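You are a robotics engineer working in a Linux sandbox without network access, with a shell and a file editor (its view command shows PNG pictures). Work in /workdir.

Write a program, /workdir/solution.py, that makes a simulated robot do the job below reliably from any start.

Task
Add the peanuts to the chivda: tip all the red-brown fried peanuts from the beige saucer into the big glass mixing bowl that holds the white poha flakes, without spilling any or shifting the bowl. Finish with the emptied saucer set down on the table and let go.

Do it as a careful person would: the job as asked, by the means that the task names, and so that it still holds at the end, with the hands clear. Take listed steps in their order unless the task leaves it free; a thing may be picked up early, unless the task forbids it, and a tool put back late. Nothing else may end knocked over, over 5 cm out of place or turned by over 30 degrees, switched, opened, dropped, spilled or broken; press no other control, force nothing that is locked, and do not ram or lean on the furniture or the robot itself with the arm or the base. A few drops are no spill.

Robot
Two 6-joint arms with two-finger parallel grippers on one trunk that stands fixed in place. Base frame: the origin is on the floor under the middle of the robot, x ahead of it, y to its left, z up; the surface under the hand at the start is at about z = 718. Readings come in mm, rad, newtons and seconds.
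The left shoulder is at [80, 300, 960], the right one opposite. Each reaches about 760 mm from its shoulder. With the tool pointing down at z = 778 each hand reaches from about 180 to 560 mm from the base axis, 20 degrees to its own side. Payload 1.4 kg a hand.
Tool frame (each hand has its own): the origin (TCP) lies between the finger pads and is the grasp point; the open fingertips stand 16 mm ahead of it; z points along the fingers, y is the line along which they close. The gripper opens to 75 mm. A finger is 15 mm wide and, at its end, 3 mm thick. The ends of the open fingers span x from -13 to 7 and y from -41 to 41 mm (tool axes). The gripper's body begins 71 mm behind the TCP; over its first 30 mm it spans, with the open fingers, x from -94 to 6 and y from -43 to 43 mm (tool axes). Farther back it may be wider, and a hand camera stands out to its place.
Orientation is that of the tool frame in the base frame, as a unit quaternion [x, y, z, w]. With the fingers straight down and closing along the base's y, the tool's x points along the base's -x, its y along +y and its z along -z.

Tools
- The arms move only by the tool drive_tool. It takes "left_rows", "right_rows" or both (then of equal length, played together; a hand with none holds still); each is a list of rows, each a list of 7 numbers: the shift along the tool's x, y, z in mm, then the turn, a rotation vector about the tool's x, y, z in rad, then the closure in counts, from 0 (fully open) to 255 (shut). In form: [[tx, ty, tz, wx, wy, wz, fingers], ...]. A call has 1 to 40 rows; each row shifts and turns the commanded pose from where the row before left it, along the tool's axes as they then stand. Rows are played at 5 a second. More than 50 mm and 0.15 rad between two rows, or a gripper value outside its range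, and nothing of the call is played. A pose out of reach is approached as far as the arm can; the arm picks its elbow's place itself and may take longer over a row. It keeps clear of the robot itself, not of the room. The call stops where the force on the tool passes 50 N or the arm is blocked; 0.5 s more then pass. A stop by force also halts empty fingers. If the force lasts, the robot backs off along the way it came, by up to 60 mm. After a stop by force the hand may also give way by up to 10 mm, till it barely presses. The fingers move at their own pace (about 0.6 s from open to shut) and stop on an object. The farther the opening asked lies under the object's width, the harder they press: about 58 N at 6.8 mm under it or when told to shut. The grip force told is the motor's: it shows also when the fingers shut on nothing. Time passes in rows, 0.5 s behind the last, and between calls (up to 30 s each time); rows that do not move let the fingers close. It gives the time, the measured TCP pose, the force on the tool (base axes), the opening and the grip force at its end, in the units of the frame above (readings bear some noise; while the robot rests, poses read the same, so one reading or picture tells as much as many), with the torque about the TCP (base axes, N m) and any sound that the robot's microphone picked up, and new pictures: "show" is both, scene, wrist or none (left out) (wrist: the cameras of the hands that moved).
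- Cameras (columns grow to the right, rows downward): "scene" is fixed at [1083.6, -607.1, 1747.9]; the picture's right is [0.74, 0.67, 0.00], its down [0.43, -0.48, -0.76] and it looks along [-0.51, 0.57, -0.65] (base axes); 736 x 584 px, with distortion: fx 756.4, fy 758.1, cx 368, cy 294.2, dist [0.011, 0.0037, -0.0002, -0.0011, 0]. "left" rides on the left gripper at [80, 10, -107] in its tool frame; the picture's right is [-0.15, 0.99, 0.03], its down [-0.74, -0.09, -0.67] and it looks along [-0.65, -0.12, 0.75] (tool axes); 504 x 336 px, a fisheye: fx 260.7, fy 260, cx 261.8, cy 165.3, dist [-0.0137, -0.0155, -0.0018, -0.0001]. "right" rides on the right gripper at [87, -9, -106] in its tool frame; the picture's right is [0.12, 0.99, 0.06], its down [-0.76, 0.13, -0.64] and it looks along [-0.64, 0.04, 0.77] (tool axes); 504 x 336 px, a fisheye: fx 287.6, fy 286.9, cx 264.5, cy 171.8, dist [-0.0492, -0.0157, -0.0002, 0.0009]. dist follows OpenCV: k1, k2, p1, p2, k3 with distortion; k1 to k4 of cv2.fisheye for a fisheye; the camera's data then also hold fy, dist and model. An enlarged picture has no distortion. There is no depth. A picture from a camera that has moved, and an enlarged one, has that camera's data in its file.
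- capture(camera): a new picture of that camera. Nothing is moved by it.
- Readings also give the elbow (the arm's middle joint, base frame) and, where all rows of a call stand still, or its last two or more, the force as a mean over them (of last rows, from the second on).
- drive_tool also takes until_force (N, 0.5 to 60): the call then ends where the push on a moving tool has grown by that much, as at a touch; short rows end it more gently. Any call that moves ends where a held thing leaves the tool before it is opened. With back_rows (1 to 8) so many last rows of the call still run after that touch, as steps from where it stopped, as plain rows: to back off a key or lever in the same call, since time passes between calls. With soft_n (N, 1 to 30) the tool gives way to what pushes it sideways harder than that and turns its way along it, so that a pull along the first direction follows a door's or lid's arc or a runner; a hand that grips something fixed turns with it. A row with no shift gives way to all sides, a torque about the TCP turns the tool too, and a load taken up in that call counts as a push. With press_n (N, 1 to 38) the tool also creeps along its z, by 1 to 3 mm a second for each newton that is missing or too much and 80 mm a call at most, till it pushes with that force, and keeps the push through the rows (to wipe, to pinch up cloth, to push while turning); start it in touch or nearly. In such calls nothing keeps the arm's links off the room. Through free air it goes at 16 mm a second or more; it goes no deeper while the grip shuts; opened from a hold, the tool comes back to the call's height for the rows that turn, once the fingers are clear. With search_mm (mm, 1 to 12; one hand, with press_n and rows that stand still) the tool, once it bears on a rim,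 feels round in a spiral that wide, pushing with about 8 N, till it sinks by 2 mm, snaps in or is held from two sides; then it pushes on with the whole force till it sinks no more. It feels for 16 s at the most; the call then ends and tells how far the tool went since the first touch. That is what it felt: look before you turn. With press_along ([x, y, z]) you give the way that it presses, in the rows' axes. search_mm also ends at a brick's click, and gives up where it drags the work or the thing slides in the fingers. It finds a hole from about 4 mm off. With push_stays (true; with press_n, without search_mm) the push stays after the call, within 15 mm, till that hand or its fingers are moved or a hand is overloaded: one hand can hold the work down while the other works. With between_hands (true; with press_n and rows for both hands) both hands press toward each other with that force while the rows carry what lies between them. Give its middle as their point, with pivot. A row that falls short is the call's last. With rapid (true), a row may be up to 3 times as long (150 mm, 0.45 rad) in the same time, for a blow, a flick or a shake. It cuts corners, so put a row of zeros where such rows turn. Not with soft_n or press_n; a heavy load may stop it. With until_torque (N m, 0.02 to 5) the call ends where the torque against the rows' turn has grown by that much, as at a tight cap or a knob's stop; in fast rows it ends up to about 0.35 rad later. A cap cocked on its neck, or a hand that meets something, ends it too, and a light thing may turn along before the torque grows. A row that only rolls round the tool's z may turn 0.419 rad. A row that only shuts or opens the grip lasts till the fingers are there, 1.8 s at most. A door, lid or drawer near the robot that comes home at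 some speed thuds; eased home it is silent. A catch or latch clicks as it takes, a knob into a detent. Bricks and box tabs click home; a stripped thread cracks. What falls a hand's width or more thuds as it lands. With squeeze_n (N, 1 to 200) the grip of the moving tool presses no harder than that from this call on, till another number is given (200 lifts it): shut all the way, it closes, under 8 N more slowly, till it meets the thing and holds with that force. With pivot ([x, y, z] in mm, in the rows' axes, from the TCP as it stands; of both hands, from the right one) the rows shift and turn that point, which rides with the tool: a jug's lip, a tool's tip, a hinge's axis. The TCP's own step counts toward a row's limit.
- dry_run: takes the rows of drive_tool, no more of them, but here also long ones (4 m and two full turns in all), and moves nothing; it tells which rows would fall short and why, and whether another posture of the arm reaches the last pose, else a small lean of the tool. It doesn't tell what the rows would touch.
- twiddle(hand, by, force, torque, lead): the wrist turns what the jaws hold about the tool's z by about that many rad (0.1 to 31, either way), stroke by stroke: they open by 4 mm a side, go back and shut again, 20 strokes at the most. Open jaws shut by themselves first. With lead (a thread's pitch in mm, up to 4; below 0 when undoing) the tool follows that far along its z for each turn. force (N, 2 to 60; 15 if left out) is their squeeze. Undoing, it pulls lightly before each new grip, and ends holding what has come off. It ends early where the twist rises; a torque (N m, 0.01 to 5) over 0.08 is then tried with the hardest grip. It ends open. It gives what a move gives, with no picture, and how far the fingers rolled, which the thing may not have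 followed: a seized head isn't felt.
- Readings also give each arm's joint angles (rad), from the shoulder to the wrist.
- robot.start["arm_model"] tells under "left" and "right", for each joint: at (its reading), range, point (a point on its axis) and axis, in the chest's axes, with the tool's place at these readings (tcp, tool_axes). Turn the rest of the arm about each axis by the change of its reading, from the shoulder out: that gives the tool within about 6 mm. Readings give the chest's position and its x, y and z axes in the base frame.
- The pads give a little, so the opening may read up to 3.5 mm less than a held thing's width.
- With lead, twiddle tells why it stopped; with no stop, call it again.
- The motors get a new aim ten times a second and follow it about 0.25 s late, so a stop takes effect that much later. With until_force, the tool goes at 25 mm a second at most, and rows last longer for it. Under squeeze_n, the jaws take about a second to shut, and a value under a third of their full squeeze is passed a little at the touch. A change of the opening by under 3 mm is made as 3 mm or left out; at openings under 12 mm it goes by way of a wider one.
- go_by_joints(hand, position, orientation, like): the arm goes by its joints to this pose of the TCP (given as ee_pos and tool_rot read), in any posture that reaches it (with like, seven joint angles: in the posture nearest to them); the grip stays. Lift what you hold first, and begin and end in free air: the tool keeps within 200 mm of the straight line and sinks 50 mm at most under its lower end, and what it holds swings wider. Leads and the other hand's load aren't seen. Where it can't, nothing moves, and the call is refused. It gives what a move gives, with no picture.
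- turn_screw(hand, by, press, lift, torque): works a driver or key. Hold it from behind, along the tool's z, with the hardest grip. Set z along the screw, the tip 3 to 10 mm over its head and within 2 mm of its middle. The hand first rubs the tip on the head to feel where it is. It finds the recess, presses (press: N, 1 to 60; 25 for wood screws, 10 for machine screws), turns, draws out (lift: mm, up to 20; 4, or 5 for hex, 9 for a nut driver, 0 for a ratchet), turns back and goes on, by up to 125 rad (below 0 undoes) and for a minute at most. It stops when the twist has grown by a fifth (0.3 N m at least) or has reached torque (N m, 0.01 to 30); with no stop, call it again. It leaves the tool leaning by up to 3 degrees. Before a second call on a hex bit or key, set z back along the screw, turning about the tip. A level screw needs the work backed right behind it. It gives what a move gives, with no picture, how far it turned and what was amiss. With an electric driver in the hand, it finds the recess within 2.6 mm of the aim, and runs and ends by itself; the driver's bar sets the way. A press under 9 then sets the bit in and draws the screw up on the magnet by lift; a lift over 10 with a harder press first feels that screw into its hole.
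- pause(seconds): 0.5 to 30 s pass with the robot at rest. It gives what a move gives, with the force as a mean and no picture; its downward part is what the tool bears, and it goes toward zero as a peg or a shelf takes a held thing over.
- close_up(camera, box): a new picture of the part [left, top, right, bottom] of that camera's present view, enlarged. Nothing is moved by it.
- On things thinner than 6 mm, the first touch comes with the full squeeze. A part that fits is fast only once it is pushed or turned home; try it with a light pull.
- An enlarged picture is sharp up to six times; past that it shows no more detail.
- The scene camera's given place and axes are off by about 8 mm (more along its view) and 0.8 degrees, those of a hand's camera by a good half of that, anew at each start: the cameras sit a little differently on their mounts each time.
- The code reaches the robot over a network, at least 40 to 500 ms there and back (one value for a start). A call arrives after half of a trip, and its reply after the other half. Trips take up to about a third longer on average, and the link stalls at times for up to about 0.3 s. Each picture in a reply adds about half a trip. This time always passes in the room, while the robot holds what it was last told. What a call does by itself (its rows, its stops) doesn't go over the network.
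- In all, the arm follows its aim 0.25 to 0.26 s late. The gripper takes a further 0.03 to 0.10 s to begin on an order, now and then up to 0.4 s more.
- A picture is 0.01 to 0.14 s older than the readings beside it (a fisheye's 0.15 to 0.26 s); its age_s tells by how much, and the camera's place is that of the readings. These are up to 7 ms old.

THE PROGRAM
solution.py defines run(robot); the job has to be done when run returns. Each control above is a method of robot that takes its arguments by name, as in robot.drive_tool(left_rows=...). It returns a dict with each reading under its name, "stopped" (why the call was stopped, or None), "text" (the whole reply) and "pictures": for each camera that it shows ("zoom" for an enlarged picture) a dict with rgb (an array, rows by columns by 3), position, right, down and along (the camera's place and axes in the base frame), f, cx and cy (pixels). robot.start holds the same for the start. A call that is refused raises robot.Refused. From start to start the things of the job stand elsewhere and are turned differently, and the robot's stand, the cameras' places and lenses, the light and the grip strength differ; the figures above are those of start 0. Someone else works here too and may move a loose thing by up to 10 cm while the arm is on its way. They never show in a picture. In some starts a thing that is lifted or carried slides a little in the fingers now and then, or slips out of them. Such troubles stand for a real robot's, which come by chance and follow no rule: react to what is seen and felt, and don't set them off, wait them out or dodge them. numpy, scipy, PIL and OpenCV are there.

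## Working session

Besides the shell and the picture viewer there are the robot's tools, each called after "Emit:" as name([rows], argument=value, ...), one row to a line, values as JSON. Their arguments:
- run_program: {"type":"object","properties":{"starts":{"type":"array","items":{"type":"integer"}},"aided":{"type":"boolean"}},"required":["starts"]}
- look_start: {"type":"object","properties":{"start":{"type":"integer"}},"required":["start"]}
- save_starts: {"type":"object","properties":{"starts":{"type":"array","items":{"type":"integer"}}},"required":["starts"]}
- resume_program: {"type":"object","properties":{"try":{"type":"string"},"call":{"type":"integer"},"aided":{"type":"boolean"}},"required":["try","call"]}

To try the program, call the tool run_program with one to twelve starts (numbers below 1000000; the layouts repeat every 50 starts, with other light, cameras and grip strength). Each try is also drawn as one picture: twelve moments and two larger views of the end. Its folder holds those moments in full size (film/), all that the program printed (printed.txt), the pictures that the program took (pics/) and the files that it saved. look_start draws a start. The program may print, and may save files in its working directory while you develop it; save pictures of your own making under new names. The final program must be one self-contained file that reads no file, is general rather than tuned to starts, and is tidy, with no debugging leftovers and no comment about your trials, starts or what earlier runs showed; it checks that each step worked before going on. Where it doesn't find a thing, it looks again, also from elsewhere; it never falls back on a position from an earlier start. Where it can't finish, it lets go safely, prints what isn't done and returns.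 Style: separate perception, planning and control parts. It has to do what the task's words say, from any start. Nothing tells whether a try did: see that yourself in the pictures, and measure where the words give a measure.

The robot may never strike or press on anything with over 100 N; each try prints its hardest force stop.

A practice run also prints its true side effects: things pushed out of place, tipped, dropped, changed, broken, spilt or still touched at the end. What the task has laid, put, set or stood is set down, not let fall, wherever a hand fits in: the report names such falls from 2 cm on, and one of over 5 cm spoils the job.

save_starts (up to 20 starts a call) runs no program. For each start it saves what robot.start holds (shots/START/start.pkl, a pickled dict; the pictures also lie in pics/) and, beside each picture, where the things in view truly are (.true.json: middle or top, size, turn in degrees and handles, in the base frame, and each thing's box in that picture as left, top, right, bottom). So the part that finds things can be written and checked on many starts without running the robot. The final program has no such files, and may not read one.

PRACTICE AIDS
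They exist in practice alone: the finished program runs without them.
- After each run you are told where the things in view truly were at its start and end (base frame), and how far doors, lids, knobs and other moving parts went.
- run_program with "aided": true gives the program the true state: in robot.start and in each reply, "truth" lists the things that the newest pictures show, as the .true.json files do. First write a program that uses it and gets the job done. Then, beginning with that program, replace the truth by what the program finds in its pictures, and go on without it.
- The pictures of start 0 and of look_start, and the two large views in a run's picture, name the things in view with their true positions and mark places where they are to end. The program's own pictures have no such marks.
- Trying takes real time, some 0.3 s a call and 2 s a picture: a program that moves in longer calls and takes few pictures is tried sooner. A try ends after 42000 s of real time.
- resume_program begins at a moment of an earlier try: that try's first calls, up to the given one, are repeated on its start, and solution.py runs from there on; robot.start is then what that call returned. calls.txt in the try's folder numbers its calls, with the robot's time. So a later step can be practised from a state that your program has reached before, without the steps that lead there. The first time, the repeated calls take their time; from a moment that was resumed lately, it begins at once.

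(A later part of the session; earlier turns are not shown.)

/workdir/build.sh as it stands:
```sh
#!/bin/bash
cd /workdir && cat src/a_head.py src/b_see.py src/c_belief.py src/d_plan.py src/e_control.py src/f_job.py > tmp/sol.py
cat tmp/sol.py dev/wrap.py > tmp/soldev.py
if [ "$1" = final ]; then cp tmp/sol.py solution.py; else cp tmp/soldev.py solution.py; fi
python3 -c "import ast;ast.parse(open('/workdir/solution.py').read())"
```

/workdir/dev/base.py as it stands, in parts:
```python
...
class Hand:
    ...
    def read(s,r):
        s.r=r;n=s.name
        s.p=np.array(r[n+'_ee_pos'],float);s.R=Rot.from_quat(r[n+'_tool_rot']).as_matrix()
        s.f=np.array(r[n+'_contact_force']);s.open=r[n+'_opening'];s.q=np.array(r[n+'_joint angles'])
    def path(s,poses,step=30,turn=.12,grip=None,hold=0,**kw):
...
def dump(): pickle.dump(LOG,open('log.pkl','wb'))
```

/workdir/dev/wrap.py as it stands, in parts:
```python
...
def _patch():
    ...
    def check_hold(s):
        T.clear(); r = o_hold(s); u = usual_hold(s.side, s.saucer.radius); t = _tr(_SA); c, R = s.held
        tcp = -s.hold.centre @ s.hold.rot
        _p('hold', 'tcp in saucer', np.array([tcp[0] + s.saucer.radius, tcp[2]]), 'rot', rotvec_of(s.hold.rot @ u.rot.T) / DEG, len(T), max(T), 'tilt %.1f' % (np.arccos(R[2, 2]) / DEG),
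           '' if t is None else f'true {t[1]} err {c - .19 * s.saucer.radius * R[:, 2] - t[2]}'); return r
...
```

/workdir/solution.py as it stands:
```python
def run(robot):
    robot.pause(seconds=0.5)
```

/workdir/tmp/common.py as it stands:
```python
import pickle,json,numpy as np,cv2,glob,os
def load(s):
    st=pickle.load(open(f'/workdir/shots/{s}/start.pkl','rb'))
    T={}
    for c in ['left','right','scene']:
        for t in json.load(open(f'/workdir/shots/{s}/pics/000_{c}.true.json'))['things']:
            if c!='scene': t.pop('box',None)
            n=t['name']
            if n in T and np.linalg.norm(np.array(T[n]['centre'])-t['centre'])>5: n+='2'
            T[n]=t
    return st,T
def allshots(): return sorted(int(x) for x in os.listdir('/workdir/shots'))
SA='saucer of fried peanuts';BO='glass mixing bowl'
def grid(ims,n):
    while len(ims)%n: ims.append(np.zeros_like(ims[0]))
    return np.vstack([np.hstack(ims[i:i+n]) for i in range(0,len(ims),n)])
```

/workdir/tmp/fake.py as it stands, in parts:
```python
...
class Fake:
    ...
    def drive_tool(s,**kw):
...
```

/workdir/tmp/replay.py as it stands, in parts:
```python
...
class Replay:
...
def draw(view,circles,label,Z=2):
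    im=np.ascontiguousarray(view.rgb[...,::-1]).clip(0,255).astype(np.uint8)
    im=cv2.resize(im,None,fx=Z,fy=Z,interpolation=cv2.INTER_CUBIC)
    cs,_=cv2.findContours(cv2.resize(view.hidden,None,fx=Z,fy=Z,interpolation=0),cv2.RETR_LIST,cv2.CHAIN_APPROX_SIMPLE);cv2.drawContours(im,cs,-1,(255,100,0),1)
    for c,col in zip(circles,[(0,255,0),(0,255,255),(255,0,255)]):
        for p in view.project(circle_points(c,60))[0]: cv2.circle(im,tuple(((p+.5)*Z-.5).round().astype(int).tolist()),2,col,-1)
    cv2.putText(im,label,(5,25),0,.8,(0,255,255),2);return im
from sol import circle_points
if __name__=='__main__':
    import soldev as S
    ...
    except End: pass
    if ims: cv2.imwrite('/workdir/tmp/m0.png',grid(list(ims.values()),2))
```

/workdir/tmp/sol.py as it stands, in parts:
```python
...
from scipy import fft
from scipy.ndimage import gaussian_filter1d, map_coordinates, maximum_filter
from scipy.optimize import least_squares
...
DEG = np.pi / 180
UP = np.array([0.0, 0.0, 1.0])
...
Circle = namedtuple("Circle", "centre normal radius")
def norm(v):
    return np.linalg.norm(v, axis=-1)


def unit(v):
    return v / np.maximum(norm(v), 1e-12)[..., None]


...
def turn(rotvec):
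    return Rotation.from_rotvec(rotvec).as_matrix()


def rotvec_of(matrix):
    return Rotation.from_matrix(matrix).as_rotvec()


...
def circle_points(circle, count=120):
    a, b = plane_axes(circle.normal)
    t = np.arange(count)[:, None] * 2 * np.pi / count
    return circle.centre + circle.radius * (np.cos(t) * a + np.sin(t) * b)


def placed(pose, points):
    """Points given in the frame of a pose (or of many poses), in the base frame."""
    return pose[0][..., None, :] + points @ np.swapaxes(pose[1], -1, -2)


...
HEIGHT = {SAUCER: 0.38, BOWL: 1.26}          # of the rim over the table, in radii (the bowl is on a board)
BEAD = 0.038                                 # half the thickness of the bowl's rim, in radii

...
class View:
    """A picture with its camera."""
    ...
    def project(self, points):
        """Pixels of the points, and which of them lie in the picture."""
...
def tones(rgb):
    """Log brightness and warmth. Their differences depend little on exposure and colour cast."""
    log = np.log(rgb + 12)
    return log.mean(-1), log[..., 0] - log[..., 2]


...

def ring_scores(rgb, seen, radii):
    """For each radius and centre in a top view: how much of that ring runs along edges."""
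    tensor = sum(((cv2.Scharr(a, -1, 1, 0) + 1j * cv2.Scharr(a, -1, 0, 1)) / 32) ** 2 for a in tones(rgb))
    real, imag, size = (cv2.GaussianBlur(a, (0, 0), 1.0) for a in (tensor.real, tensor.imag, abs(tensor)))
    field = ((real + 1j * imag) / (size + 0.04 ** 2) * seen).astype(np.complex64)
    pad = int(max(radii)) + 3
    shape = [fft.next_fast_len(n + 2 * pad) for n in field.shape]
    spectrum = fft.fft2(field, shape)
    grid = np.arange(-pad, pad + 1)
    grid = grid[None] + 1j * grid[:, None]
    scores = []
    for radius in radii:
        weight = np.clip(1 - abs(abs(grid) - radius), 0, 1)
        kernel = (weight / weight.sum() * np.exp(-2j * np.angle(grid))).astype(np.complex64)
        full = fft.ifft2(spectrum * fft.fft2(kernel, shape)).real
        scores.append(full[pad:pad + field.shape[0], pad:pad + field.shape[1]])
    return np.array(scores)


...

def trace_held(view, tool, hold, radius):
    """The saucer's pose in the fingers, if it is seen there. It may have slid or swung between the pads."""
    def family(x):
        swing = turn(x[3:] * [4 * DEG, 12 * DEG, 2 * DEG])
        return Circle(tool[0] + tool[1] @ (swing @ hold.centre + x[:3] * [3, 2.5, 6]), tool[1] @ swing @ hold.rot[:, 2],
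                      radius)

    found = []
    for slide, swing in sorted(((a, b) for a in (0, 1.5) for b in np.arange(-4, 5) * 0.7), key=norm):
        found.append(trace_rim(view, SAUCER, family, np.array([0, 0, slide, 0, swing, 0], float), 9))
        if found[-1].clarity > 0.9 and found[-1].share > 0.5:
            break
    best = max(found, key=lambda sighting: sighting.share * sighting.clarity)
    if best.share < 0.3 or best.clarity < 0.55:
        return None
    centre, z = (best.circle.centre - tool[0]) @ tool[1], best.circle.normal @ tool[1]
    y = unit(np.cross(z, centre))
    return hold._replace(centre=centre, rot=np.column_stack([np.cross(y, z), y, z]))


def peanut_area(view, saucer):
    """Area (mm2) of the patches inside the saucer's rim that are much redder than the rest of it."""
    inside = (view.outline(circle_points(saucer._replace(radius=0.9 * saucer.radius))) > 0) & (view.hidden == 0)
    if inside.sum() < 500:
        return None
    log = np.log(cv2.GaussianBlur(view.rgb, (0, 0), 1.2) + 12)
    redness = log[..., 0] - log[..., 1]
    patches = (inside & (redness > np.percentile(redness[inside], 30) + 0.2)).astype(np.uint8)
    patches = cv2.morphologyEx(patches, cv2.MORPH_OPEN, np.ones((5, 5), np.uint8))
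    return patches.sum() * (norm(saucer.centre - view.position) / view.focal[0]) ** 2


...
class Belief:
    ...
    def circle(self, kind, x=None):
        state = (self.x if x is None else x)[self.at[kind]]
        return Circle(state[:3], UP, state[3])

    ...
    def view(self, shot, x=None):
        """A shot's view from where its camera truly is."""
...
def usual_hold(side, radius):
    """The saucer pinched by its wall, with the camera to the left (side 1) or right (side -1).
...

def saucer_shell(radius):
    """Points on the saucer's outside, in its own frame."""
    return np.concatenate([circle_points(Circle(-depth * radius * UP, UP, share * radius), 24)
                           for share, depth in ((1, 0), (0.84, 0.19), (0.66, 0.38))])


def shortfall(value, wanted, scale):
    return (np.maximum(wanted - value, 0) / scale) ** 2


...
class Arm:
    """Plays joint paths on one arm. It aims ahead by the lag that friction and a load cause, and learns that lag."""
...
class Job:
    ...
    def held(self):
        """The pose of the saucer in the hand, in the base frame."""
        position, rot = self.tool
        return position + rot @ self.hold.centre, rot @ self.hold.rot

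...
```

Emit:
resume_program(try="011_start0", call=21)

```text
start 0: the program ran to its end; ended at 40 s after 1 calls; force stops 0; side effects: peanut plate is still touched; picture: runs/016_start0/film.png
truly, at the start (base frame, mm): saucer of fried peanuts middle [370.0, 54.0, 731.0], turned 52.0 degrees; glass mixing bowl middle [672.0, 216.0, 781.0], turned 95.0 degrees; teaspoon middle [600.0, -271.0, 724.0], turned 2.0 degrees; spoon middle [587.0, -186.0, 726.0], turned -14.0 degrees; saucer of chana dal middle [549.0, 499.0, 728.0], turned -84.0 degrees; napkin middle [667.0, -407.0, 720.0], its own corners [[560.0, -324.0, 718.0], [561.0, -330.0, 720.0], [567.0, -327.0, 721.0], [570.0, -324.0, 722.0]], 26% lying open; round wooden board middle [677.0, 216.0, 730.0], turned -83.0 degrees; steel snack bowl middle [449.0, 614.0, 738.0], turned -131.0 degrees; openwork place mat middle [697.0, 221.0, 719.0], turned -83.0 degrees; flowered plate middle [664.0, -47.0, 729.0], turned -55.0 degrees; artificial fir tree middle [773.0, 380.0, 796.0], turned -83.0 degrees; salt cup middle [781.0, -255.0, 729.0], turned -53.0 degrees; steel snack bowl middle [625.0, 630.0, 738.0], turned -50.0 degrees; turmeric cup middle [806.0, -333.0, 729.0], turned -102.0 degrees
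truly, at the end (base frame, mm): saucer of fried peanuts middle [367.0, 57.0, 750.0], turned 53.0 degrees; glass mixing bowl middle [672.0, 216.0, 781.0], turned 95.0 degrees; round wooden board middle [677.0, 216.0, 730.0], turned -83.0 degrees; flowered plate middle [664.0, -47.0, 729.0], turned -55.0 degrees; openwork place mat middle [697.0, 221.0, 719.0], turned -83.0 degrees; spoon middle [587.0, -186.0, 726.0], turned -14.0 degrees; saucer of chana dal middle [549.0, 499.0, 728.0], turned -84.0 degrees
```

```bash
cd /workdir && python3 - <<'E'
import pickle,numpy as np
L=pickle.load(open('runs/011_start0/log.pkl','rb'))
rows=L[23][1]['left_rows']
np.set_printoptions(suppress=True,precision=2,linewidth=200)
print(np.array(rows)[:14,:6]*[1,1,1,57,57,57])
open('solution.py','w').write(f'''
ROWS={rows!r}
def run(robot):
    for i in range(0,18,2):
        r=robot.drive_tool(left_rows=ROWS[i:i+2],show='wrist')
        t=[t for t in r['truth'] if 'peanut' in t['name']][0]
        print(i,r['t'],r['left_ee_pos'],r['left_opening'],r['left_gripper_force'],t['centre'],t['tilt'],t['yaw'])
''')
E
```

```text
[[ -0.26  -0.84  -1.02   0.03   0.02   0.02]
 [ -0.51  -2.18  -2.29   0.01  -0.01  -0.01]
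 [ -0.76  -3.57  -3.83   0.02  -0.01  -0.02]
 [ -2.72  -6.3   -4.95   0.19  -0.18   0.1 ]
 [ -5.71 -10.01  -6.     0.47  -0.46   0.32]
 [ -1.75  -7.72  -8.14   0.04  -0.03  -0.04]
 [ -3.58  -8.29  -9.29  -0.16  -0.37  -0.34]
 [ -5.11 -10.2   -9.34  -0.06  -0.51  -0.52]
 [ -7.87 -11.03  -8.83  -0.12  -0.94  -0.9 ]
 [-11.38 -11.04  -7.37  -0.2   -1.47  -1.44]
 [-14.68 -10.22  -5.04  -0.28  -1.98  -1.95]
 [-16.23  -6.14  -0.33  -0.71  -2.06  -2.58]
 [-17.96  -4.61   2.37  -0.71  -2.33  -2.79]
 [-19.47  -5.47   2.91  -0.37  -2.68  -2.7 ]]
```

Emit:
resume_program(try="011_start0", call=22, aided=true)

```text
start 0: the program ran to its end; ended at 49 s after 9 calls; force stops 0; side effects: spilled 2 ml, and the words allow no drop; peanut plate is still touched; something was spilt; picture: runs/017_start0/film.png
truly, at the start (base frame, mm): saucer of fried peanuts middle [370.0, 54.0, 731.0], turned 52.0 degrees; glass mixing bowl middle [672.0, 216.0, 781.0], turned 95.0 degrees; teaspoon middle [600.0, -271.0, 724.0], turned 2.0 degrees; spoon middle [587.0, -186.0, 726.0], turned -14.0 degrees; saucer of chana dal middle [549.0, 499.0, 728.0], turned -84.0 degrees; napkin middle [667.0, -407.0, 720.0], its own corners [[560.0, -324.0, 718.0], [561.0, -330.0, 720.0], [567.0, -327.0, 721.0], [570.0, -324.0, 722.0]], 26% lying open; round wooden board middle [677.0, 216.0, 730.0], turned -83.0 degrees; steel snack bowl middle [449.0, 614.0, 738.0], turned -131.0 degrees; openwork place mat middle [697.0, 221.0, 719.0], turned -83.0 degrees; flowered plate middle [664.0, -47.0, 729.0], turned -55.0 degrees; artificial fir tree middle [773.0, 380.0, 796.0], turned -83.0 degrees; salt cup middle [781.0, -255.0, 729.0], turned -53.0 degrees; steel snack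 bowl middle [625.0, 630.0, 738.0], turned -50.0 degrees; turmeric cup middle [806.0, -333.0, 729.0], turned -102.0 degrees
truly, at the end (base frame, mm): saucer of fried peanuts middle [552.0, 131.0, 872.0], turned 85.0 degrees; glass mixing bowl middle [672.0, 216.0, 781.0], turned 95.0 degrees; round wooden board middle [677.0, 216.0, 730.0], turned -83.0 degrees; openwork place mat middle [697.0, 221.0, 719.0], turned -83.0 degrees; flowered plate middle [664.0, -47.0, 729.0], turned -55.0 degrees; artificial spider plant middle [805.0, 31.0, 810.0], turned -83.0 degrees; artificial fir tree middle [773.0, 380.0, 796.0], turned -83.0 degrees; saucer of chana dal middle [549.0, 499.0, 728.0], turned -84.0 degrees; artificial parsley plant middle [868.0, 106.0, 784.0], turned -83.0 degrees; mosaic lantern middle [880.0, 214.0, 809.0], turned -83.0 degrees; artificial boxwood plant middle [858.0, 330.0, 787.0], turned -83.0 degrees; spoon middle [587.0, -186.0, 726.0], turned -14.0 degrees; chilli cup middle [787.0, -113.0, 729.0], turned -54.0 degrees
0 39.7 [342.7, 111.4, 765.0] 9.4 0.5 [368.0, 58.0, 739.0] 14 52.0
2 40.8 [341.5, 111.9, 776.1] 3.5 57.7 [368.0, 53.0, 760.0] 2 53.0
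4 41.9 [344.9, 112.3, 798.0] 3.5 57.9 [371.0, 52.0, 782.0] 2 53.0
6 43.0 [349.1, 111.8, 825.7] 3.5 58.0 [375.0, 51.0, 810.0] 2 53.0
8 44.2 [364.2, 112.8, 854.9] 3.5 57.9 [393.0, 54.0, 839.0] 2 56.0
10 45.3 [391.1, 119.0, 872.6] 3.5 58.2 [426.0, 63.0, 857.0] 2 63.0
12 46.7 [428.5, 130.4, 885.1] 3.5 57.4 [471.0, 81.0, 871.0] 2 70.0
14 47.9 [464.6, 147.9, 886.7] 3.5 58.1 [512.0, 104.0, 872.0] 2 78.0
16 49.0 [499.4, 169.9, 885.9] 3.5 57.9 [552.0, 131.0, 872.0] 2 85.0
```

```bash
cd /workdir && ./build.sh && cat > tmp/l1.py <<'E'
import sys;sys.path.insert(0,'/workdir/tmp')
from replay import *
import sol as S
np.set_printoptions(suppress=True,precision=1,linewidth=200,formatter={'float':lambda x:f'{x:5.1f}'})
of=S.Arm.follow
def follow(s,path,pace,**k):
    b=s.joints;of(s,path,pace,**k)
    if s.load==0: print(s.hand[0],int(pace.speed),'move',(s.joints-b)/S.DEG,'sense',''.join('+' if x>.5 else '-' if x<-.5 else '0' for x in s.sense),'lag',(s.aim-s.joints)/S.DEG)
S.Arm.follow=follow
for run in sys.argv[1:]:
    try: S.run(Replay(run))
    except End: pass
E
OMP_NUM_THREADS=1 python3 tmp/l1.py 011_start34 011_start23
```

```text
l 110 move [ -0.1  -6.3 -18.8  20.3   0.0   0.0] sense 0-+-00 lag [  0.1  -0.6   0.1   0.0   0.0   0.0]
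l 180 move [  0.5 -26.1   8.5  -5.7   0.5  -0.4] sense +-+-+- lag [  0.2  -0.5   0.2  -0.2   0.3  -0.2]
r 110 move [  0.0  -5.6 -19.6  21.2   0.0   0.0] sense 0-+-00 lag [ -0.0  -0.9   0.4  -0.4  -0.0  -0.0]
r 180 move [-79.2  11.5 -36.4  -5.9  -0.4   0.3] sense -+---+ lag [ -0.4  -0.5   1.2  -1.1  -0.4   0.1]
r 180 move [-14.9 -21.6  49.2  -5.5  -1.4   1.6] sense --+--+ lag [ -0.1  -0.2  -0.3   0.4  -0.3   0.3]
r 180 move [ 28.7 -33.0  45.4 -35.7  28.6 -54.6] sense +-+-+- lag [  0.0  -0.8   0.9  -0.8   0.3  -0.7]
r 110 move [ -0.6   0.7   9.6 -11.3  -0.2  -1.1] sense -++--- lag [  0.2   0.6   0.0  -0.1  -0.3   0.0]
r 35 move [ -2.9  10.4   6.6 -17.7  -1.6  -2.8] sense -++--- lag [ -0.3   0.5  -0.1  -0.3  -0.6  -0.2]
r 35 move [ -0.1   0.8   0.3  -0.5  -0.1   0.4] sense -+---+ lag [ -0.4   0.4   0.4  -0.7  -0.5   0.2]
r 35 move [ -0.4   0.6   0.0  -1.0   0.3  -0.3] sense -+--+- lag [ -0.1   0.1   0.1  -0.4   0.1  -0.1]
r 35 move [ -1.4   4.0   0.0  -4.9  -1.0  -1.2] sense -+---- lag [ -0.2   0.2  -0.1  -0.5  -0.5  -0.2]
r 35 move [ -0.1   0.0   0.0  -0.3  -0.2   0.0] sense -+---0 lag [ -0.1   0.4  -0.4  -0.6  -0.2   0.1]
r 35 move [  0.3   0.5  -0.8  -0.3   0.5   0.3] sense ++--++ lag [ -0.1   0.3   0.1  -0.7   0.0   0.2]
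r 35 move [ -1.4   3.3  -0.1  -3.4  -1.0  -1.3] sense -+0--- lag [ -0.1   0.4  -0.0  -0.6  -0.2   0.0]
r 35 move [ -0.1   0.4   0.4  -1.1   0.4  -0.4] sense -++--- lag [ -0.1   1.1   0.6   0.4  -1.0   0.2]
r 35 move [  5.3 -13.8   0.6  15.5   3.1   4.7] sense +--+++ lag [  0.1  -0.3  -0.3   0.2   0.4   0.4]
r 110 move [  0.4  -5.7  -8.6  14.4   0.3   0.5] sense +--+++ lag [ -0.0  -0.5  -0.3   0.3   0.2   0.1]
r 180 move [-26.3  36.5 -54.9  44.3 -25.4  57.9] sense -+-+-+ lag [ -0.2   0.3   0.1  -0.2  -0.4   0.1]
r 180 move [103.5 -20.6  -2.4   6.9   0.3  -3.8] sense +--++- lag [  0.1  -0.7  -0.0   0.0   0.1  -0.2]
Done: the peanuts are in the bowl and the empty saucer stands on the table.
r 110 move [ -0.1  -3.5 -19.7  21.4   0.1  -0.1] sense 0-+-00 lag [  0.1  -0.8   0.0   0.2  -0.1   0.1]
r 180 move [ -9.7 -29.2   9.3  -6.2  -0.8   0.5] sense --+--+ lag [ -0.1  -0.5   0.1  -0.2  -0.1   0.3]
l 110 move [  0.0  -3.6 -19.9  21.7  -0.1   0.0] sense 0-+-00 lag [ -0.0  -0.7   0.4  -0.3   0.1  -0.0]
l 180 move [-19.8  15.6 -34.6 -14.2   1.0  -0.3] sense -+--+- lag [ -0.4   0.2  -0.3   0.1  -0.1  -0.2]
l 180 move [-31.8 -15.6  37.5   3.4   0.9  -1.7] sense --+++- lag [ -0.1  -0.4   0.1  -0.1   0.2  -0.1]
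l 180 move [ 25.5 -28.5  51.1 -46.5  28.9 -53.2] sense +-+-+- lag [  0.1  -0.4   0.4  -0.8   0.5  -0.4]
l 110 move [ -0.2   3.9   6.3 -10.6   0.5  -0.3] sense -++-+- lag [ -0.2   0.3   0.5  -0.8   0.2  -0.3]
l 35 move [ -1.9  10.8   3.8 -15.8  -0.8  -1.7] sense -++--- lag [ -0.3   0.2   0.6  -0.6  -0.6  -0.4]
l 35 move [ -1.4   3.2  -0.3  -3.7  -1.1  -1.3] sense -+---- lag [ -0.3   0.4  -0.5  -0.3  -0.7  -0.3]
l 35 move [ -1.0   2.6  -1.4  -2.5  -0.6  -0.6] sense -+---- lag [ -0.3   0.8  -0.2  -0.1  -0.4  -0.3]
l 35 move [  0.2   0.6   0.1  -1.1   0.2   0.3] sense +++--+ lag [  0.3   0.6   0.4   0.8  -0.6   0.4]
l 35 move [  2.0 -14.8   4.0  11.9   1.1   1.4] sense +-++++ lag [  0.6  -0.5   0.2   0.0   1.2   0.6]
l 110 move [  0.2  -7.5  -8.1  14.7   0.5   0.2] sense +--+++ lag [  0.4  -0.7  -0.5   0.6   0.6   0.4]
l 180 move [-16.3  40.5 -64.1  60.1 -12.0  58.9] sense -+-+-+ lag [ -0.0   0.6  -0.9   0.6  -0.2   0.5]
l 180 move [ 81.6 -31.9   6.5   8.2  -2.3   1.2] sense +-++-+ lag [ -0.0  -0.2  -0.2   0.4  -0.1  -0.0]
Done: the peanuts are in the bowl and the empty saucer stands on the table.
```

```bash
cd /workdir && cat > tmp/h0.py <<'E'
# collect held views from replays
import sys;sys.path.insert(0,'/workdir/tmp')
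from replay import *
import sol as S
out=pickle.load(open('/workdir/tmp/held.pkl','rb')) if os.path.exists('/workdir/tmp/held.pkl') else {}
ot=S.trace_held
for run in sys.argv[1:]:
    R=Replay(run);out[run]=[]
    def th(view,tool,hold,radius,*a):
        T={t['name']:t for t in R.L[R.i][2].get('truth') or []}
        d=dict(view.__dict__);d['rgb']=d['rgb'].round().astype(np.uint8)
        out[run].append((R.i,d,tool,hold.side,radius,T.get(SA)));return ot(view,tool,hold,radius,*a)
    S.trace_held=th
    try: S.run(R)
    except End: pass
pickle.dump(out,open('/workdir/tmp/held.pkl','wb'))
E
OMP_NUM_THREADS=1 python3 tmp/h0.py 011_start0 011_start23 011_start34 011_start39
python3 - <<'E'
s=open('/workdir/src/b_see.py').read()
s=s.replace('''def ring_scores(rgb, seen, radii):
    """For each radius and centre in a top view: how much of that ring runs along edges."""
    tensor = sum(((cv2.Scharr(a, -1, 1, 0) + 1j * cv2.Scharr(a, -1, 0, 1)) / 32) ** 2 for a in tones(rgb))
    real, imag, size = (cv2.GaussianBlur(a, (0, 0), 1.0) for a in (tensor.real, tensor.imag, abs(tensor)))
    field = ((real + 1j * imag) / (size + 0.04 ** 2) * seen).astype(np.complex64)
''','''def edge_field(rgb, blur):
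    """Edges as complex numbers: their size (up to 1) is the edge's strength, their angle twice its direction."""
    tensor = sum(((cv2.Scharr(a, -1, 1, 0) + 1j * cv2.Scharr(a, -1, 0, 1)) / 32) ** 2 for a in tones(rgb))
    real, imag, size = (cv2.GaussianBlur(a, (0, 0), blur) for a in (tensor.real, tensor.imag, abs(tensor)))
    return ((real + 1j * imag) / (size + 0.04 ** 2)).astype(np.complex64)


def ring_scores(rgb, seen, radii):
    """For each radius and centre in a top view: how much of that ring runs along edges."""
    field = edge_field(rgb, 1.0) * seen
''')
i=s.index('def trace_held(');j=s.index('def peanut_area(')
s=s[:i]+'''def saucer_shell(radius, count=24):
    """Points on the saucer's outside, in its own frame: first those of its rim."""
    return np.concatenate([circle_points(Circle(-depth * radius * UP, UP, share * radius), count)
                           for share, depth in PROFILE])


def outline_scores(view, field, poses, radius):
    """For each pose of the saucer: how much of its rim and of its outline runs along edges."""
    pixels, _ = view.project(placed(poses, saucer_shell(radius, 48)))
    points = pixels[..., 0] + 1j * pixels[..., 1]
    rim = points[:, :48]
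    outward = np.exp(1j * np.angle(1j * (np.roll(rim, 1, 1) - np.roll(rim, -1, 1)))).astype(np.complex64)
    outward *= np.sign(((rim - rim.mean(1, keepdims=True)) / outward).real)
    reach = np.stack([outward.real, outward.imag], -1) @ np.swapaxes(pixels, 1, 2)
    spots = np.stack([rim, np.take_along_axis(points, reach.argmax(-1), 1)])
    return (map_coordinates(field, [spots.imag, spots.real], order=1) / outward ** 2).real.clip(0).mean((0, 2))


def trace_held(view, tool, hold, radius, doubt):
    """The saucer's pose in the fingers, where it may have shifted and turned by about doubt from the given hold."""
    def holds(x):
        swing = turn(x[:, 3:] * doubt[3:])
        return swing @ hold.centre + x[:, :3] * doubt[:3], swing @ hold.rot

    def scores(x):
        centre, rot = holds(x)
        return outline_scores(view, field, (placed(tool, centre), tool[1] @ rot), radius) - 0.004 * norm(x) ** 2

    edges = edge_field(view.rgb, 0.7) * (view.hidden == 0)
    random = np.random.default_rng(0)
    best = np.zeros((1, 6))
    for spread, blur in ((1.3, 3.0), (0.6, 2.0), (0.35, 1.4), (0.2, 1.0), (0.12, 0.7), (0.06, 0.7)):
        field = gaussian_filter(edges, blur) * max(blur / 1.5, 1)
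        x = np.r_[best, np.zeros((1, 6)), best[np.arange(700) % len(best)] + spread * random.normal(size=(700, 6))]
        best = x[np.argsort(-scores(x))[:20]]
    new, old = scores(np.r_[best[:1], np.zeros((1, 6))])
    trace_held.info = new, old
    if new < old + 0.05:
        return hold
    (centre,), (rot,) = holds(best[:1])
    y = unit(np.cross(rot[:, 2], centre))
    return hold._replace(centre=centre, rot=np.column_stack([np.cross(y, rot[:, 2]), y, rot[:, 2]]))


'''+s[j:]
s=s.replace('''BEAD = 0.038 ''','''PROFILE = ((1, 0), (0.84, 0.19), (0.66, 0.38))    # the saucer's outside: radius and depth, in radii of its rim
BEAD = 0.038 ''')
open('/workdir/src/b_see.py','w').write(s)
s=open('/workdir/src/d_plan.py').read()
i=s.index('def saucer_shell(');j=s.index('def shortfall(')
open('/workdir/src/d_plan.py','w').write(s[:i]+s[j:])
s=open('/workdir/src/a_head.py').read()
open('/workdir/src/a_head.py','w').write(s.replace('import gaussian_filter1d','import gaussian_filter, gaussian_filter1d'))
E
./build.sh
cat > tmp/h1.py <<'E'
import sys,time;sys.path.insert(0,'/workdir/tmp')
from replay import *
import sol as S
from sol import *
np.set_printoptions(suppress=True,precision=1,linewidth=200,formatter={'float':lambda x:f'{x:5.1f}'})
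H=pickle.load(open('/workdir/tmp/held.pkl','rb'))
FIRST=getattr(S,'GRIP_DOUBT',np.array([3,2.5,5,2.5*DEG,4*DEG,5*DEG]));LATER=getattr(S,'SLIDE_DOUBT',np.array([2,.7,4,2*DEG,8*DEG,3*DEG]))
def mk(d):
    v=View.__new__(View);v.__dict__.update(d);v.rgb=v.rgb.astype(np.float32);return v
def overlay(v,tool,hold,r,label):
    pose=(tool[0]+tool[1]@hold.centre,tool[1]@hold.rot)
    im=draw(v,[Circle(pose[0],pose[1][:,2],r)],'')
    px=v.project(placed(pose,saucer_shell(r,60)))[0]
    for p in cv2.convexHull(px)[:,0]: cv2.circle(im,tuple(((p+.5)*2-.5).round().astype(int).tolist()),1,(0,0,255),-1)
    c=(px.min(0)+px.max(0));im=cv2.getRectSubPix(im,(376,460),(float(c[0]),float(c[1])));cv2.putText(im,label,(5,20),0,.6,(0,255,255),2);return im
if __name__=='__main__':
  ims=[]
  for run,E in H.items():
    if len(sys.argv)>1 and run not in sys.argv: continue
    hold=None;print(run)
    for n,(i,d,tool,side,r,T) in enumerate(E):
        v=mk(d);u=usual_hold(side,r);t=time.process_time()
        new=trace_held(v,tool,hold or u,r,LATER if hold else FIRST);same=new is hold;hold=new
        tcp=-hold.centre@hold.rot;c,R=tool[0]+tool[1]@hold.centre,tool[1]@hold.rot
        if not same or n==len(E)-1: print(i,'%.1fs %.2f %.2f'%(time.process_time()-t,*trace_held.info),np.array([tcp[0]+r,tcp[2]]),rotvec_of(hold.rot@u.rot.T)/DEG,*(['tilt %.1f'%(np.arccos(R[2,2])/DEG-T['tilt']),c-.19*r*R[:,2]-T['centre']] if T else []))
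        if n in(1,4,9,11): ims.append(overlay(v,tool,hold,r,f'{run} {i}'))
  cv2.imwrite('/workdir/tmp/m0.png',grid(ims[:16],4))
E
OMP_NUM_THREADS=1 python3 tmp/h1.py
```

```text
Done: the peanuts are in the bowl and the empty saucer stands on the table.
Done: the peanuts are in the bowl and the empty saucer stands on the table.
Done: the peanuts are in the bowl and the empty saucer stands on the table.
Done: the peanuts are in the bowl and the empty saucer stands on the table.
011_start0
19 0.1s 0.65 0.33 [ -1.2   2.8] [  1.1   2.5  -5.7] tilt -0.4 [  5.3  -3.2  -7.7]
22 0.1s 0.64 0.56 [ -2.7   4.3] [  1.0   2.0  -6.4] tilt -0.4 [  7.0  -5.0  -7.7]
24 0.1s 0.52 0.18 [ -8.5  10.0] [ -1.2   3.9  -7.3] tilt -0.9 [  9.5  10.7  -5.3]
27 0.1s 0.55 0.50 [-10.8  12.2] [ -1.1   3.7  -7.8] tilt 0.1 [  9.3  12.2  -4.7]
30 0.1s 0.55 0.49 [ -9.9  11.1] [ -1.5   5.5  -7.8] tilt 1.1 [  8.6  11.2  -2.3]
32 0.1s 0.58 0.32 [-12.2  13.2] [ -1.0   8.8  -6.7] tilt 0.4 [ 11.0   5.1  -3.7]
34 0.1s 0.62 0.57 [-11.3  12.3] [ -0.6   9.3  -6.4] tilt 0.4 [ 12.1   4.6   2.2]
36 0.1s 0.62 0.53 [-11.7  12.8] [ -1.2   8.9  -6.2] tilt 1.0 [ 14.2   2.3   4.5]
38 0.1s 0.63 0.52 [-11.5  12.5] [ -0.5   9.1  -6.2] tilt 0.6 [ 14.5  -1.6   3.8]
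46 0.1s 0.61 0.26 [-13.3  14.5] [ -1.4  14.1  -6.9] tilt -0.9 [ 10.9   3.5  -4.2]
48 0.1s 0.73 0.68 [-13.3  14.5] [ -1.4  14.1  -6.9] tilt 0.5 [  8.3  -4.6  -6.6]
011_start23
21 0.1s 0.53 0.31 [ -0.9   1.1] [  0.5   2.7  -4.5] tilt -0.7 [  6.7  -3.6  -7.0]
24 0.1s 0.56 0.44 [ -3.2   3.3] [  0.0   3.9  -3.4] tilt 0.5 [  5.4  -4.3  -5.5]
26 0.1s 0.43 0.35 [ -3.8   3.0] [ -1.4   4.0  -5.3] tilt 0.2 [ 10.8   7.9  -6.2]
28 0.1s 0.47 0.39 [ -5.0   5.1] [  0.2   3.1  -5.6] tilt 0.3 [ 10.8   9.9  -0.3]
34 0.1s 0.64 0.26 [ -6.1   6.5] [  0.9   7.9  -4.5] tilt 0.4 [  8.9  10.3   7.2]
36 0.1s 0.63 0.55 [ -7.8   8.3] [  1.2   7.1  -5.5] tilt 0.5 [ 16.1  11.1   4.2]
38 0.1s 0.57 0.29 [ -5.1   4.2] [ -0.6  12.2  -6.3] tilt -0.6 [ 10.7   5.9   5.5]
42 0.1s 0.73 0.64 [ -6.0   5.3] [ -0.3  13.0  -5.4] tilt -0.3 [ 10.1   1.2   6.4]
45 0.1s 0.69 0.60 [ -5.2   4.6] [ -0.2  12.1  -6.2] tilt -0.5 [  9.0  -2.0   7.0]
48 0.1s 0.64 0.52 [ -4.4   4.1] [ -0.9  13.0  -5.9] tilt -0.7 [ 11.8  10.1  -1.5]
50 0.1s 0.72 0.68 [ -4.4   4.1] [ -0.9  13.0  -5.9] tilt -0.4 [  8.2  -3.6  -3.4]
011_start34
29 0.1s 0.64 0.56 [  1.1  -1.3] [  0.2   0.7  -0.5] tilt -0.2 [ -7.7  -4.2  -0.0]
40 0.1s 0.55 0.47 [ -0.8  -0.0] [  0.9   0.5  -1.0] tilt -0.2 [ -4.0  -8.5   2.2]
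43 0.1s 0.54 0.48 [  1.0  -1.4] [  0.3   0.4  -3.9] tilt -1.8 [ -1.5  -5.9   6.4]
45 0.1s 0.52 0.41 [  0.2  -1.2] [  0.7   0.5  -0.8] tilt 0.4 [ -3.2  -6.5   1.8]
57 0.1s 0.56 0.51 [  0.9  -1.5] [  0.6  -0.1  -2.5] tilt -1.2 [  0.2  -6.7   1.8]
59 0.1s 0.60 0.54 [  0.1  -1.0] [  0.6   1.2  -0.7] tilt 0.6 [ -6.9  -6.0   0.3]
011_start39
27 0.1s 0.56 0.40 [ -0.0   0.3] [ -1.0  -1.2   6.6] tilt 0.7 [ 10.5  -6.8  -6.3]
30 0.1s 0.57 0.49 [ -1.1   1.4] [ -0.5  -1.2   6.8] tilt -0.9 [ 12.3  -8.0  -5.5]
32 0.1s 0.49 0.41 [ -2.9   2.6] [  0.2  -1.7   7.0] tilt 0.3 [ 12.0 -10.6  -6.5]
47 0.1s 0.58 0.51 [ -3.2   3.5] [ -1.1  -1.6   6.9] tilt 0.8 [ 20.4  -8.0  10.2]
49 0.1s 0.59 0.53 [ -3.6   4.9] [ -0.9  -1.7   7.2] tilt 0.2 [ 22.0  -7.0  10.6]
57 0.1s 0.54 0.52 [ -3.6   4.9] [ -0.9  -1.7   7.2] tilt -0.3 [ 12.1 -13.3  -7.0]
```

View /workdir/tmp/m0.png

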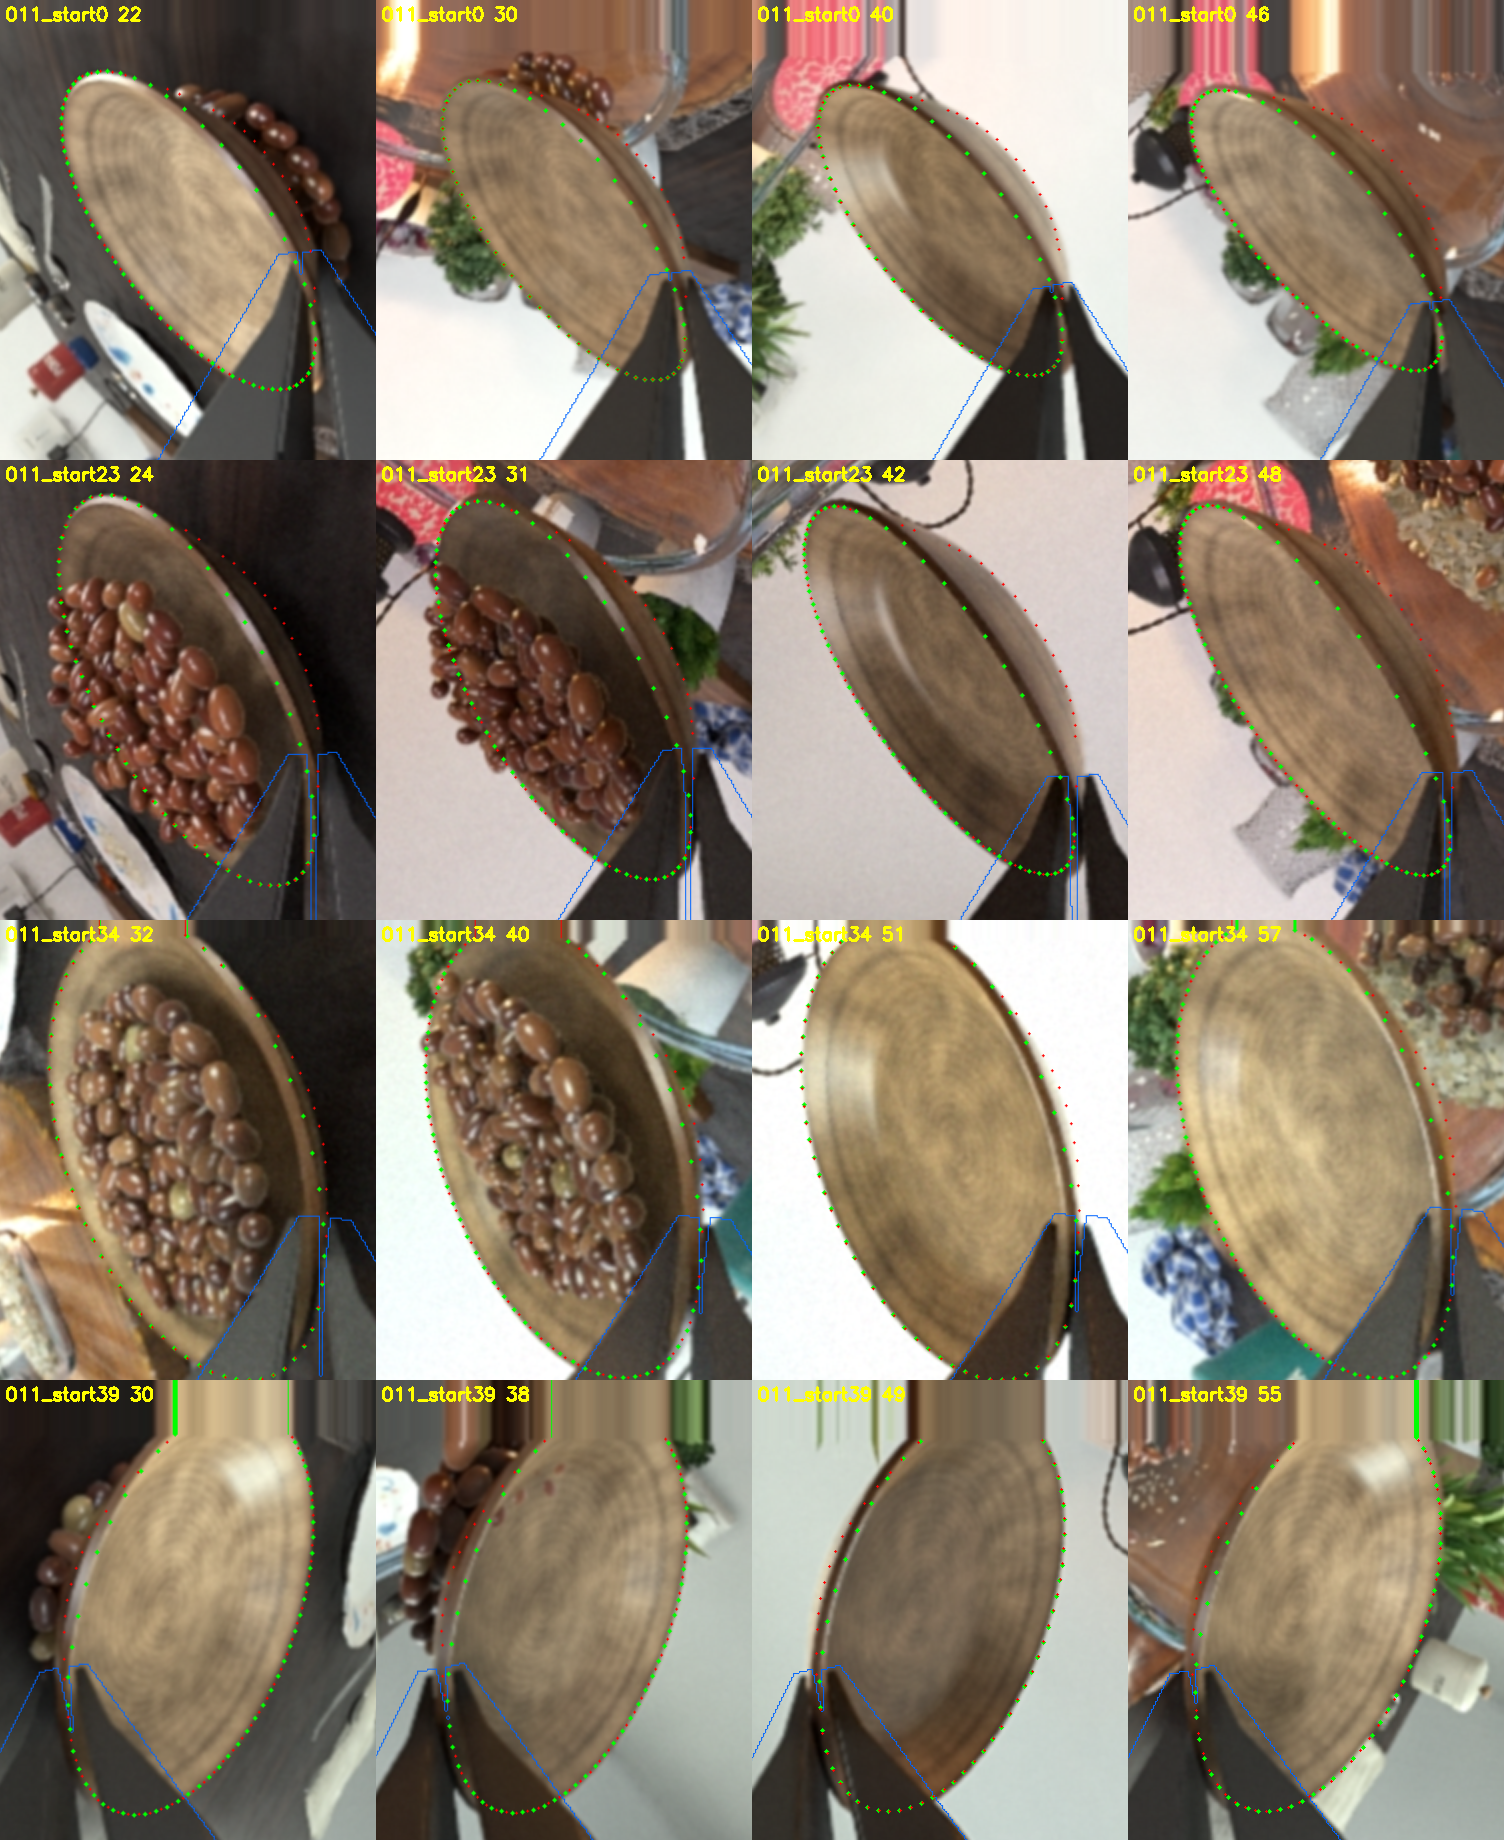

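```bash
cd /workdir && for s in 0 23 34 39; do grep "sees saucer" runs/011_start$s/printed.txt | tail -2 | head -1 | cut -c1-90; done; cat > tmp/h2.py <<'E'
import sys,time;sys.path.insert(0,'/workdir/tmp')
from h1 import *
for prof in [((1,0),(.84,.19),(.66,.38)),((.98,0),(1,.03),(.84,.21),(.66,.38)),((.965,0),(1,.035),(.84,.21),(.66,.38)),((.965,0),(.99,.035),(.82,.21),(.62,.38)),((.965,0),(.99,.035),(.82,.21),(.7,.33),(.55,.38)),((.975,0),(.995,.025),(.8,.24),(.68,.34),(.55,.38)),((.95,0),(.99,.035),(.8,.24),(.68,.34),(.55,.38))]:
    S.PROFILE=prof;sc=[];out=[]
    for run,E in H.items():
        hold=None;er=[];tc=[]
        for n,(i,d,tool,side,r,T) in enumerate(E):
            u=usual_hold(side,r);hold=trace_held(mk(d),tool,hold or u,r,LATER if hold else FIRST);sc.append(trace_held.info[0])
            c,R=tool[0]+tool[1]@hold.centre,tool[1]@hold.rot;er.append(c-.19*r*R[:,2]-T['centre']);tcp=-hold.centre@hold.rot
            tc.append([(tcp[0]+r)*.68-tcp[2]*.73,(tcp[0]+r)*.73+tcp[2]*.68])
        out.append(f'{np.mean(er[:2],0)}{np.mean(tc[:2],0)}')
    print(prof,'%.3f'%np.mean(sc));print('  ',*out)
E
OMP_NUM_THREADS=1 python3 tmp/h2.py
```

```text
[ 15  28.4] sees saucer left True [371.2  56.2 738.1] r 67.7 [ 1.2  2.2 -6.9] (0.82 0.97 d
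[ 17  33.2] sees saucer left True [336.2 -48.5 847.4] r 75.4 [ 4.2 -2.5 -7.6] (0.82 0.97 d
[ 25  46.0] sees saucer right True [  35.5 -691.9  870.6] r 76.1 [-7.5 -1.9 -0.4] (0.72 0.
[ 23  44.5] sees saucer left True [437.  -82.7 829. ] r 76.5 [ 8.  -0.7 -6. ] (0.64 1.00 d
((1, 0), (0.84, 0.19), (0.66, 0.38)) 0.582
   [  6.2  -4.1  -7.7][ -3.9   1.0] [  6.0  -4.0  -6.3][ -3.0   0.0] [ -6.8  -4.6   0.4][  1.7  -0.1] [ 11.4  -7.4  -5.9][ -1.0   0.2]
((0.98, 0), (1, 0.03), (0.84, 0.21), (0.66, 0.38)) 0.565
   [  5.8  -3.5  -7.4][ -3.6   1.8] [  5.3  -2.4  -4.9][ -1.2   0.8] [ -7.2  -4.0   2.0][  4.0  -1.9] [ 12.2  -5.5  -5.1][ -0.1  -0.1]
((0.965, 0), (1, 0.035), (0.84, 0.21), (0.66, 0.38)) 0.553
   [  4.6  -1.9  -6.3][ -1.0   1.9] [  5.1  -2.5  -4.9][ -1.4   1.0] [ -8.3  -4.6   2.0][  3.1  -2.2] [ 11.8  -3.4  -4.0][  1.9  -0.1]
((0.965, 0), (0.99, 0.035), (0.82, 0.21), (0.62, 0.38)) 0.565
   [  2.5  -1.2  -5.7][  0.0   3.4] [  3.5  -2.6  -6.1][ -1.8   1.8] [ -7.8  -0.7   3.4][  7.0  -0.8] [ 13.8  -4.9  -5.1][ -0.8  -1.0]
((0.965, 0), (0.99, 0.035), (0.82, 0.21), (0.7, 0.33), (0.55, 0.38)) 0.567
   [  4.1  -2.5  -6.8][ -2.1   3.0] [  4.2  -1.1  -4.3][  0.1   1.8] [ -8.6  -3.1   2.5][  4.4  -1.8] [ 13.4  -4.5  -4.7][ -0.2  -0.8]
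((0.975, 0), (0.995, 0.025), (0.8, 0.24), (0.68, 0.34), (0.55, 0.38)) 0.572
   [  6.0  -4.6  -8.2][ -5.3   2.3] [  5.4  -4.6  -7.0][ -4.9   1.6] [ -7.1  -3.5   2.1][  4.1  -1.2] [ 12.1  -4.3  -4.5][  1.2  -0.6]
((0.95, 0), (0.99, 0.035), (0.8, 0.24), (0.68, 0.34), (0.55, 0.38)) 0.550
   [  4.1  -3.5  -7.0][ -3.2   2.8] [  3.1  -0.9  -4.0][  0.8   1.9] [ -8.6  -2.8   2.8][  4.7  -1.7] [ 11.2  -2.7  -2.5][  4.1  -1.2]
```

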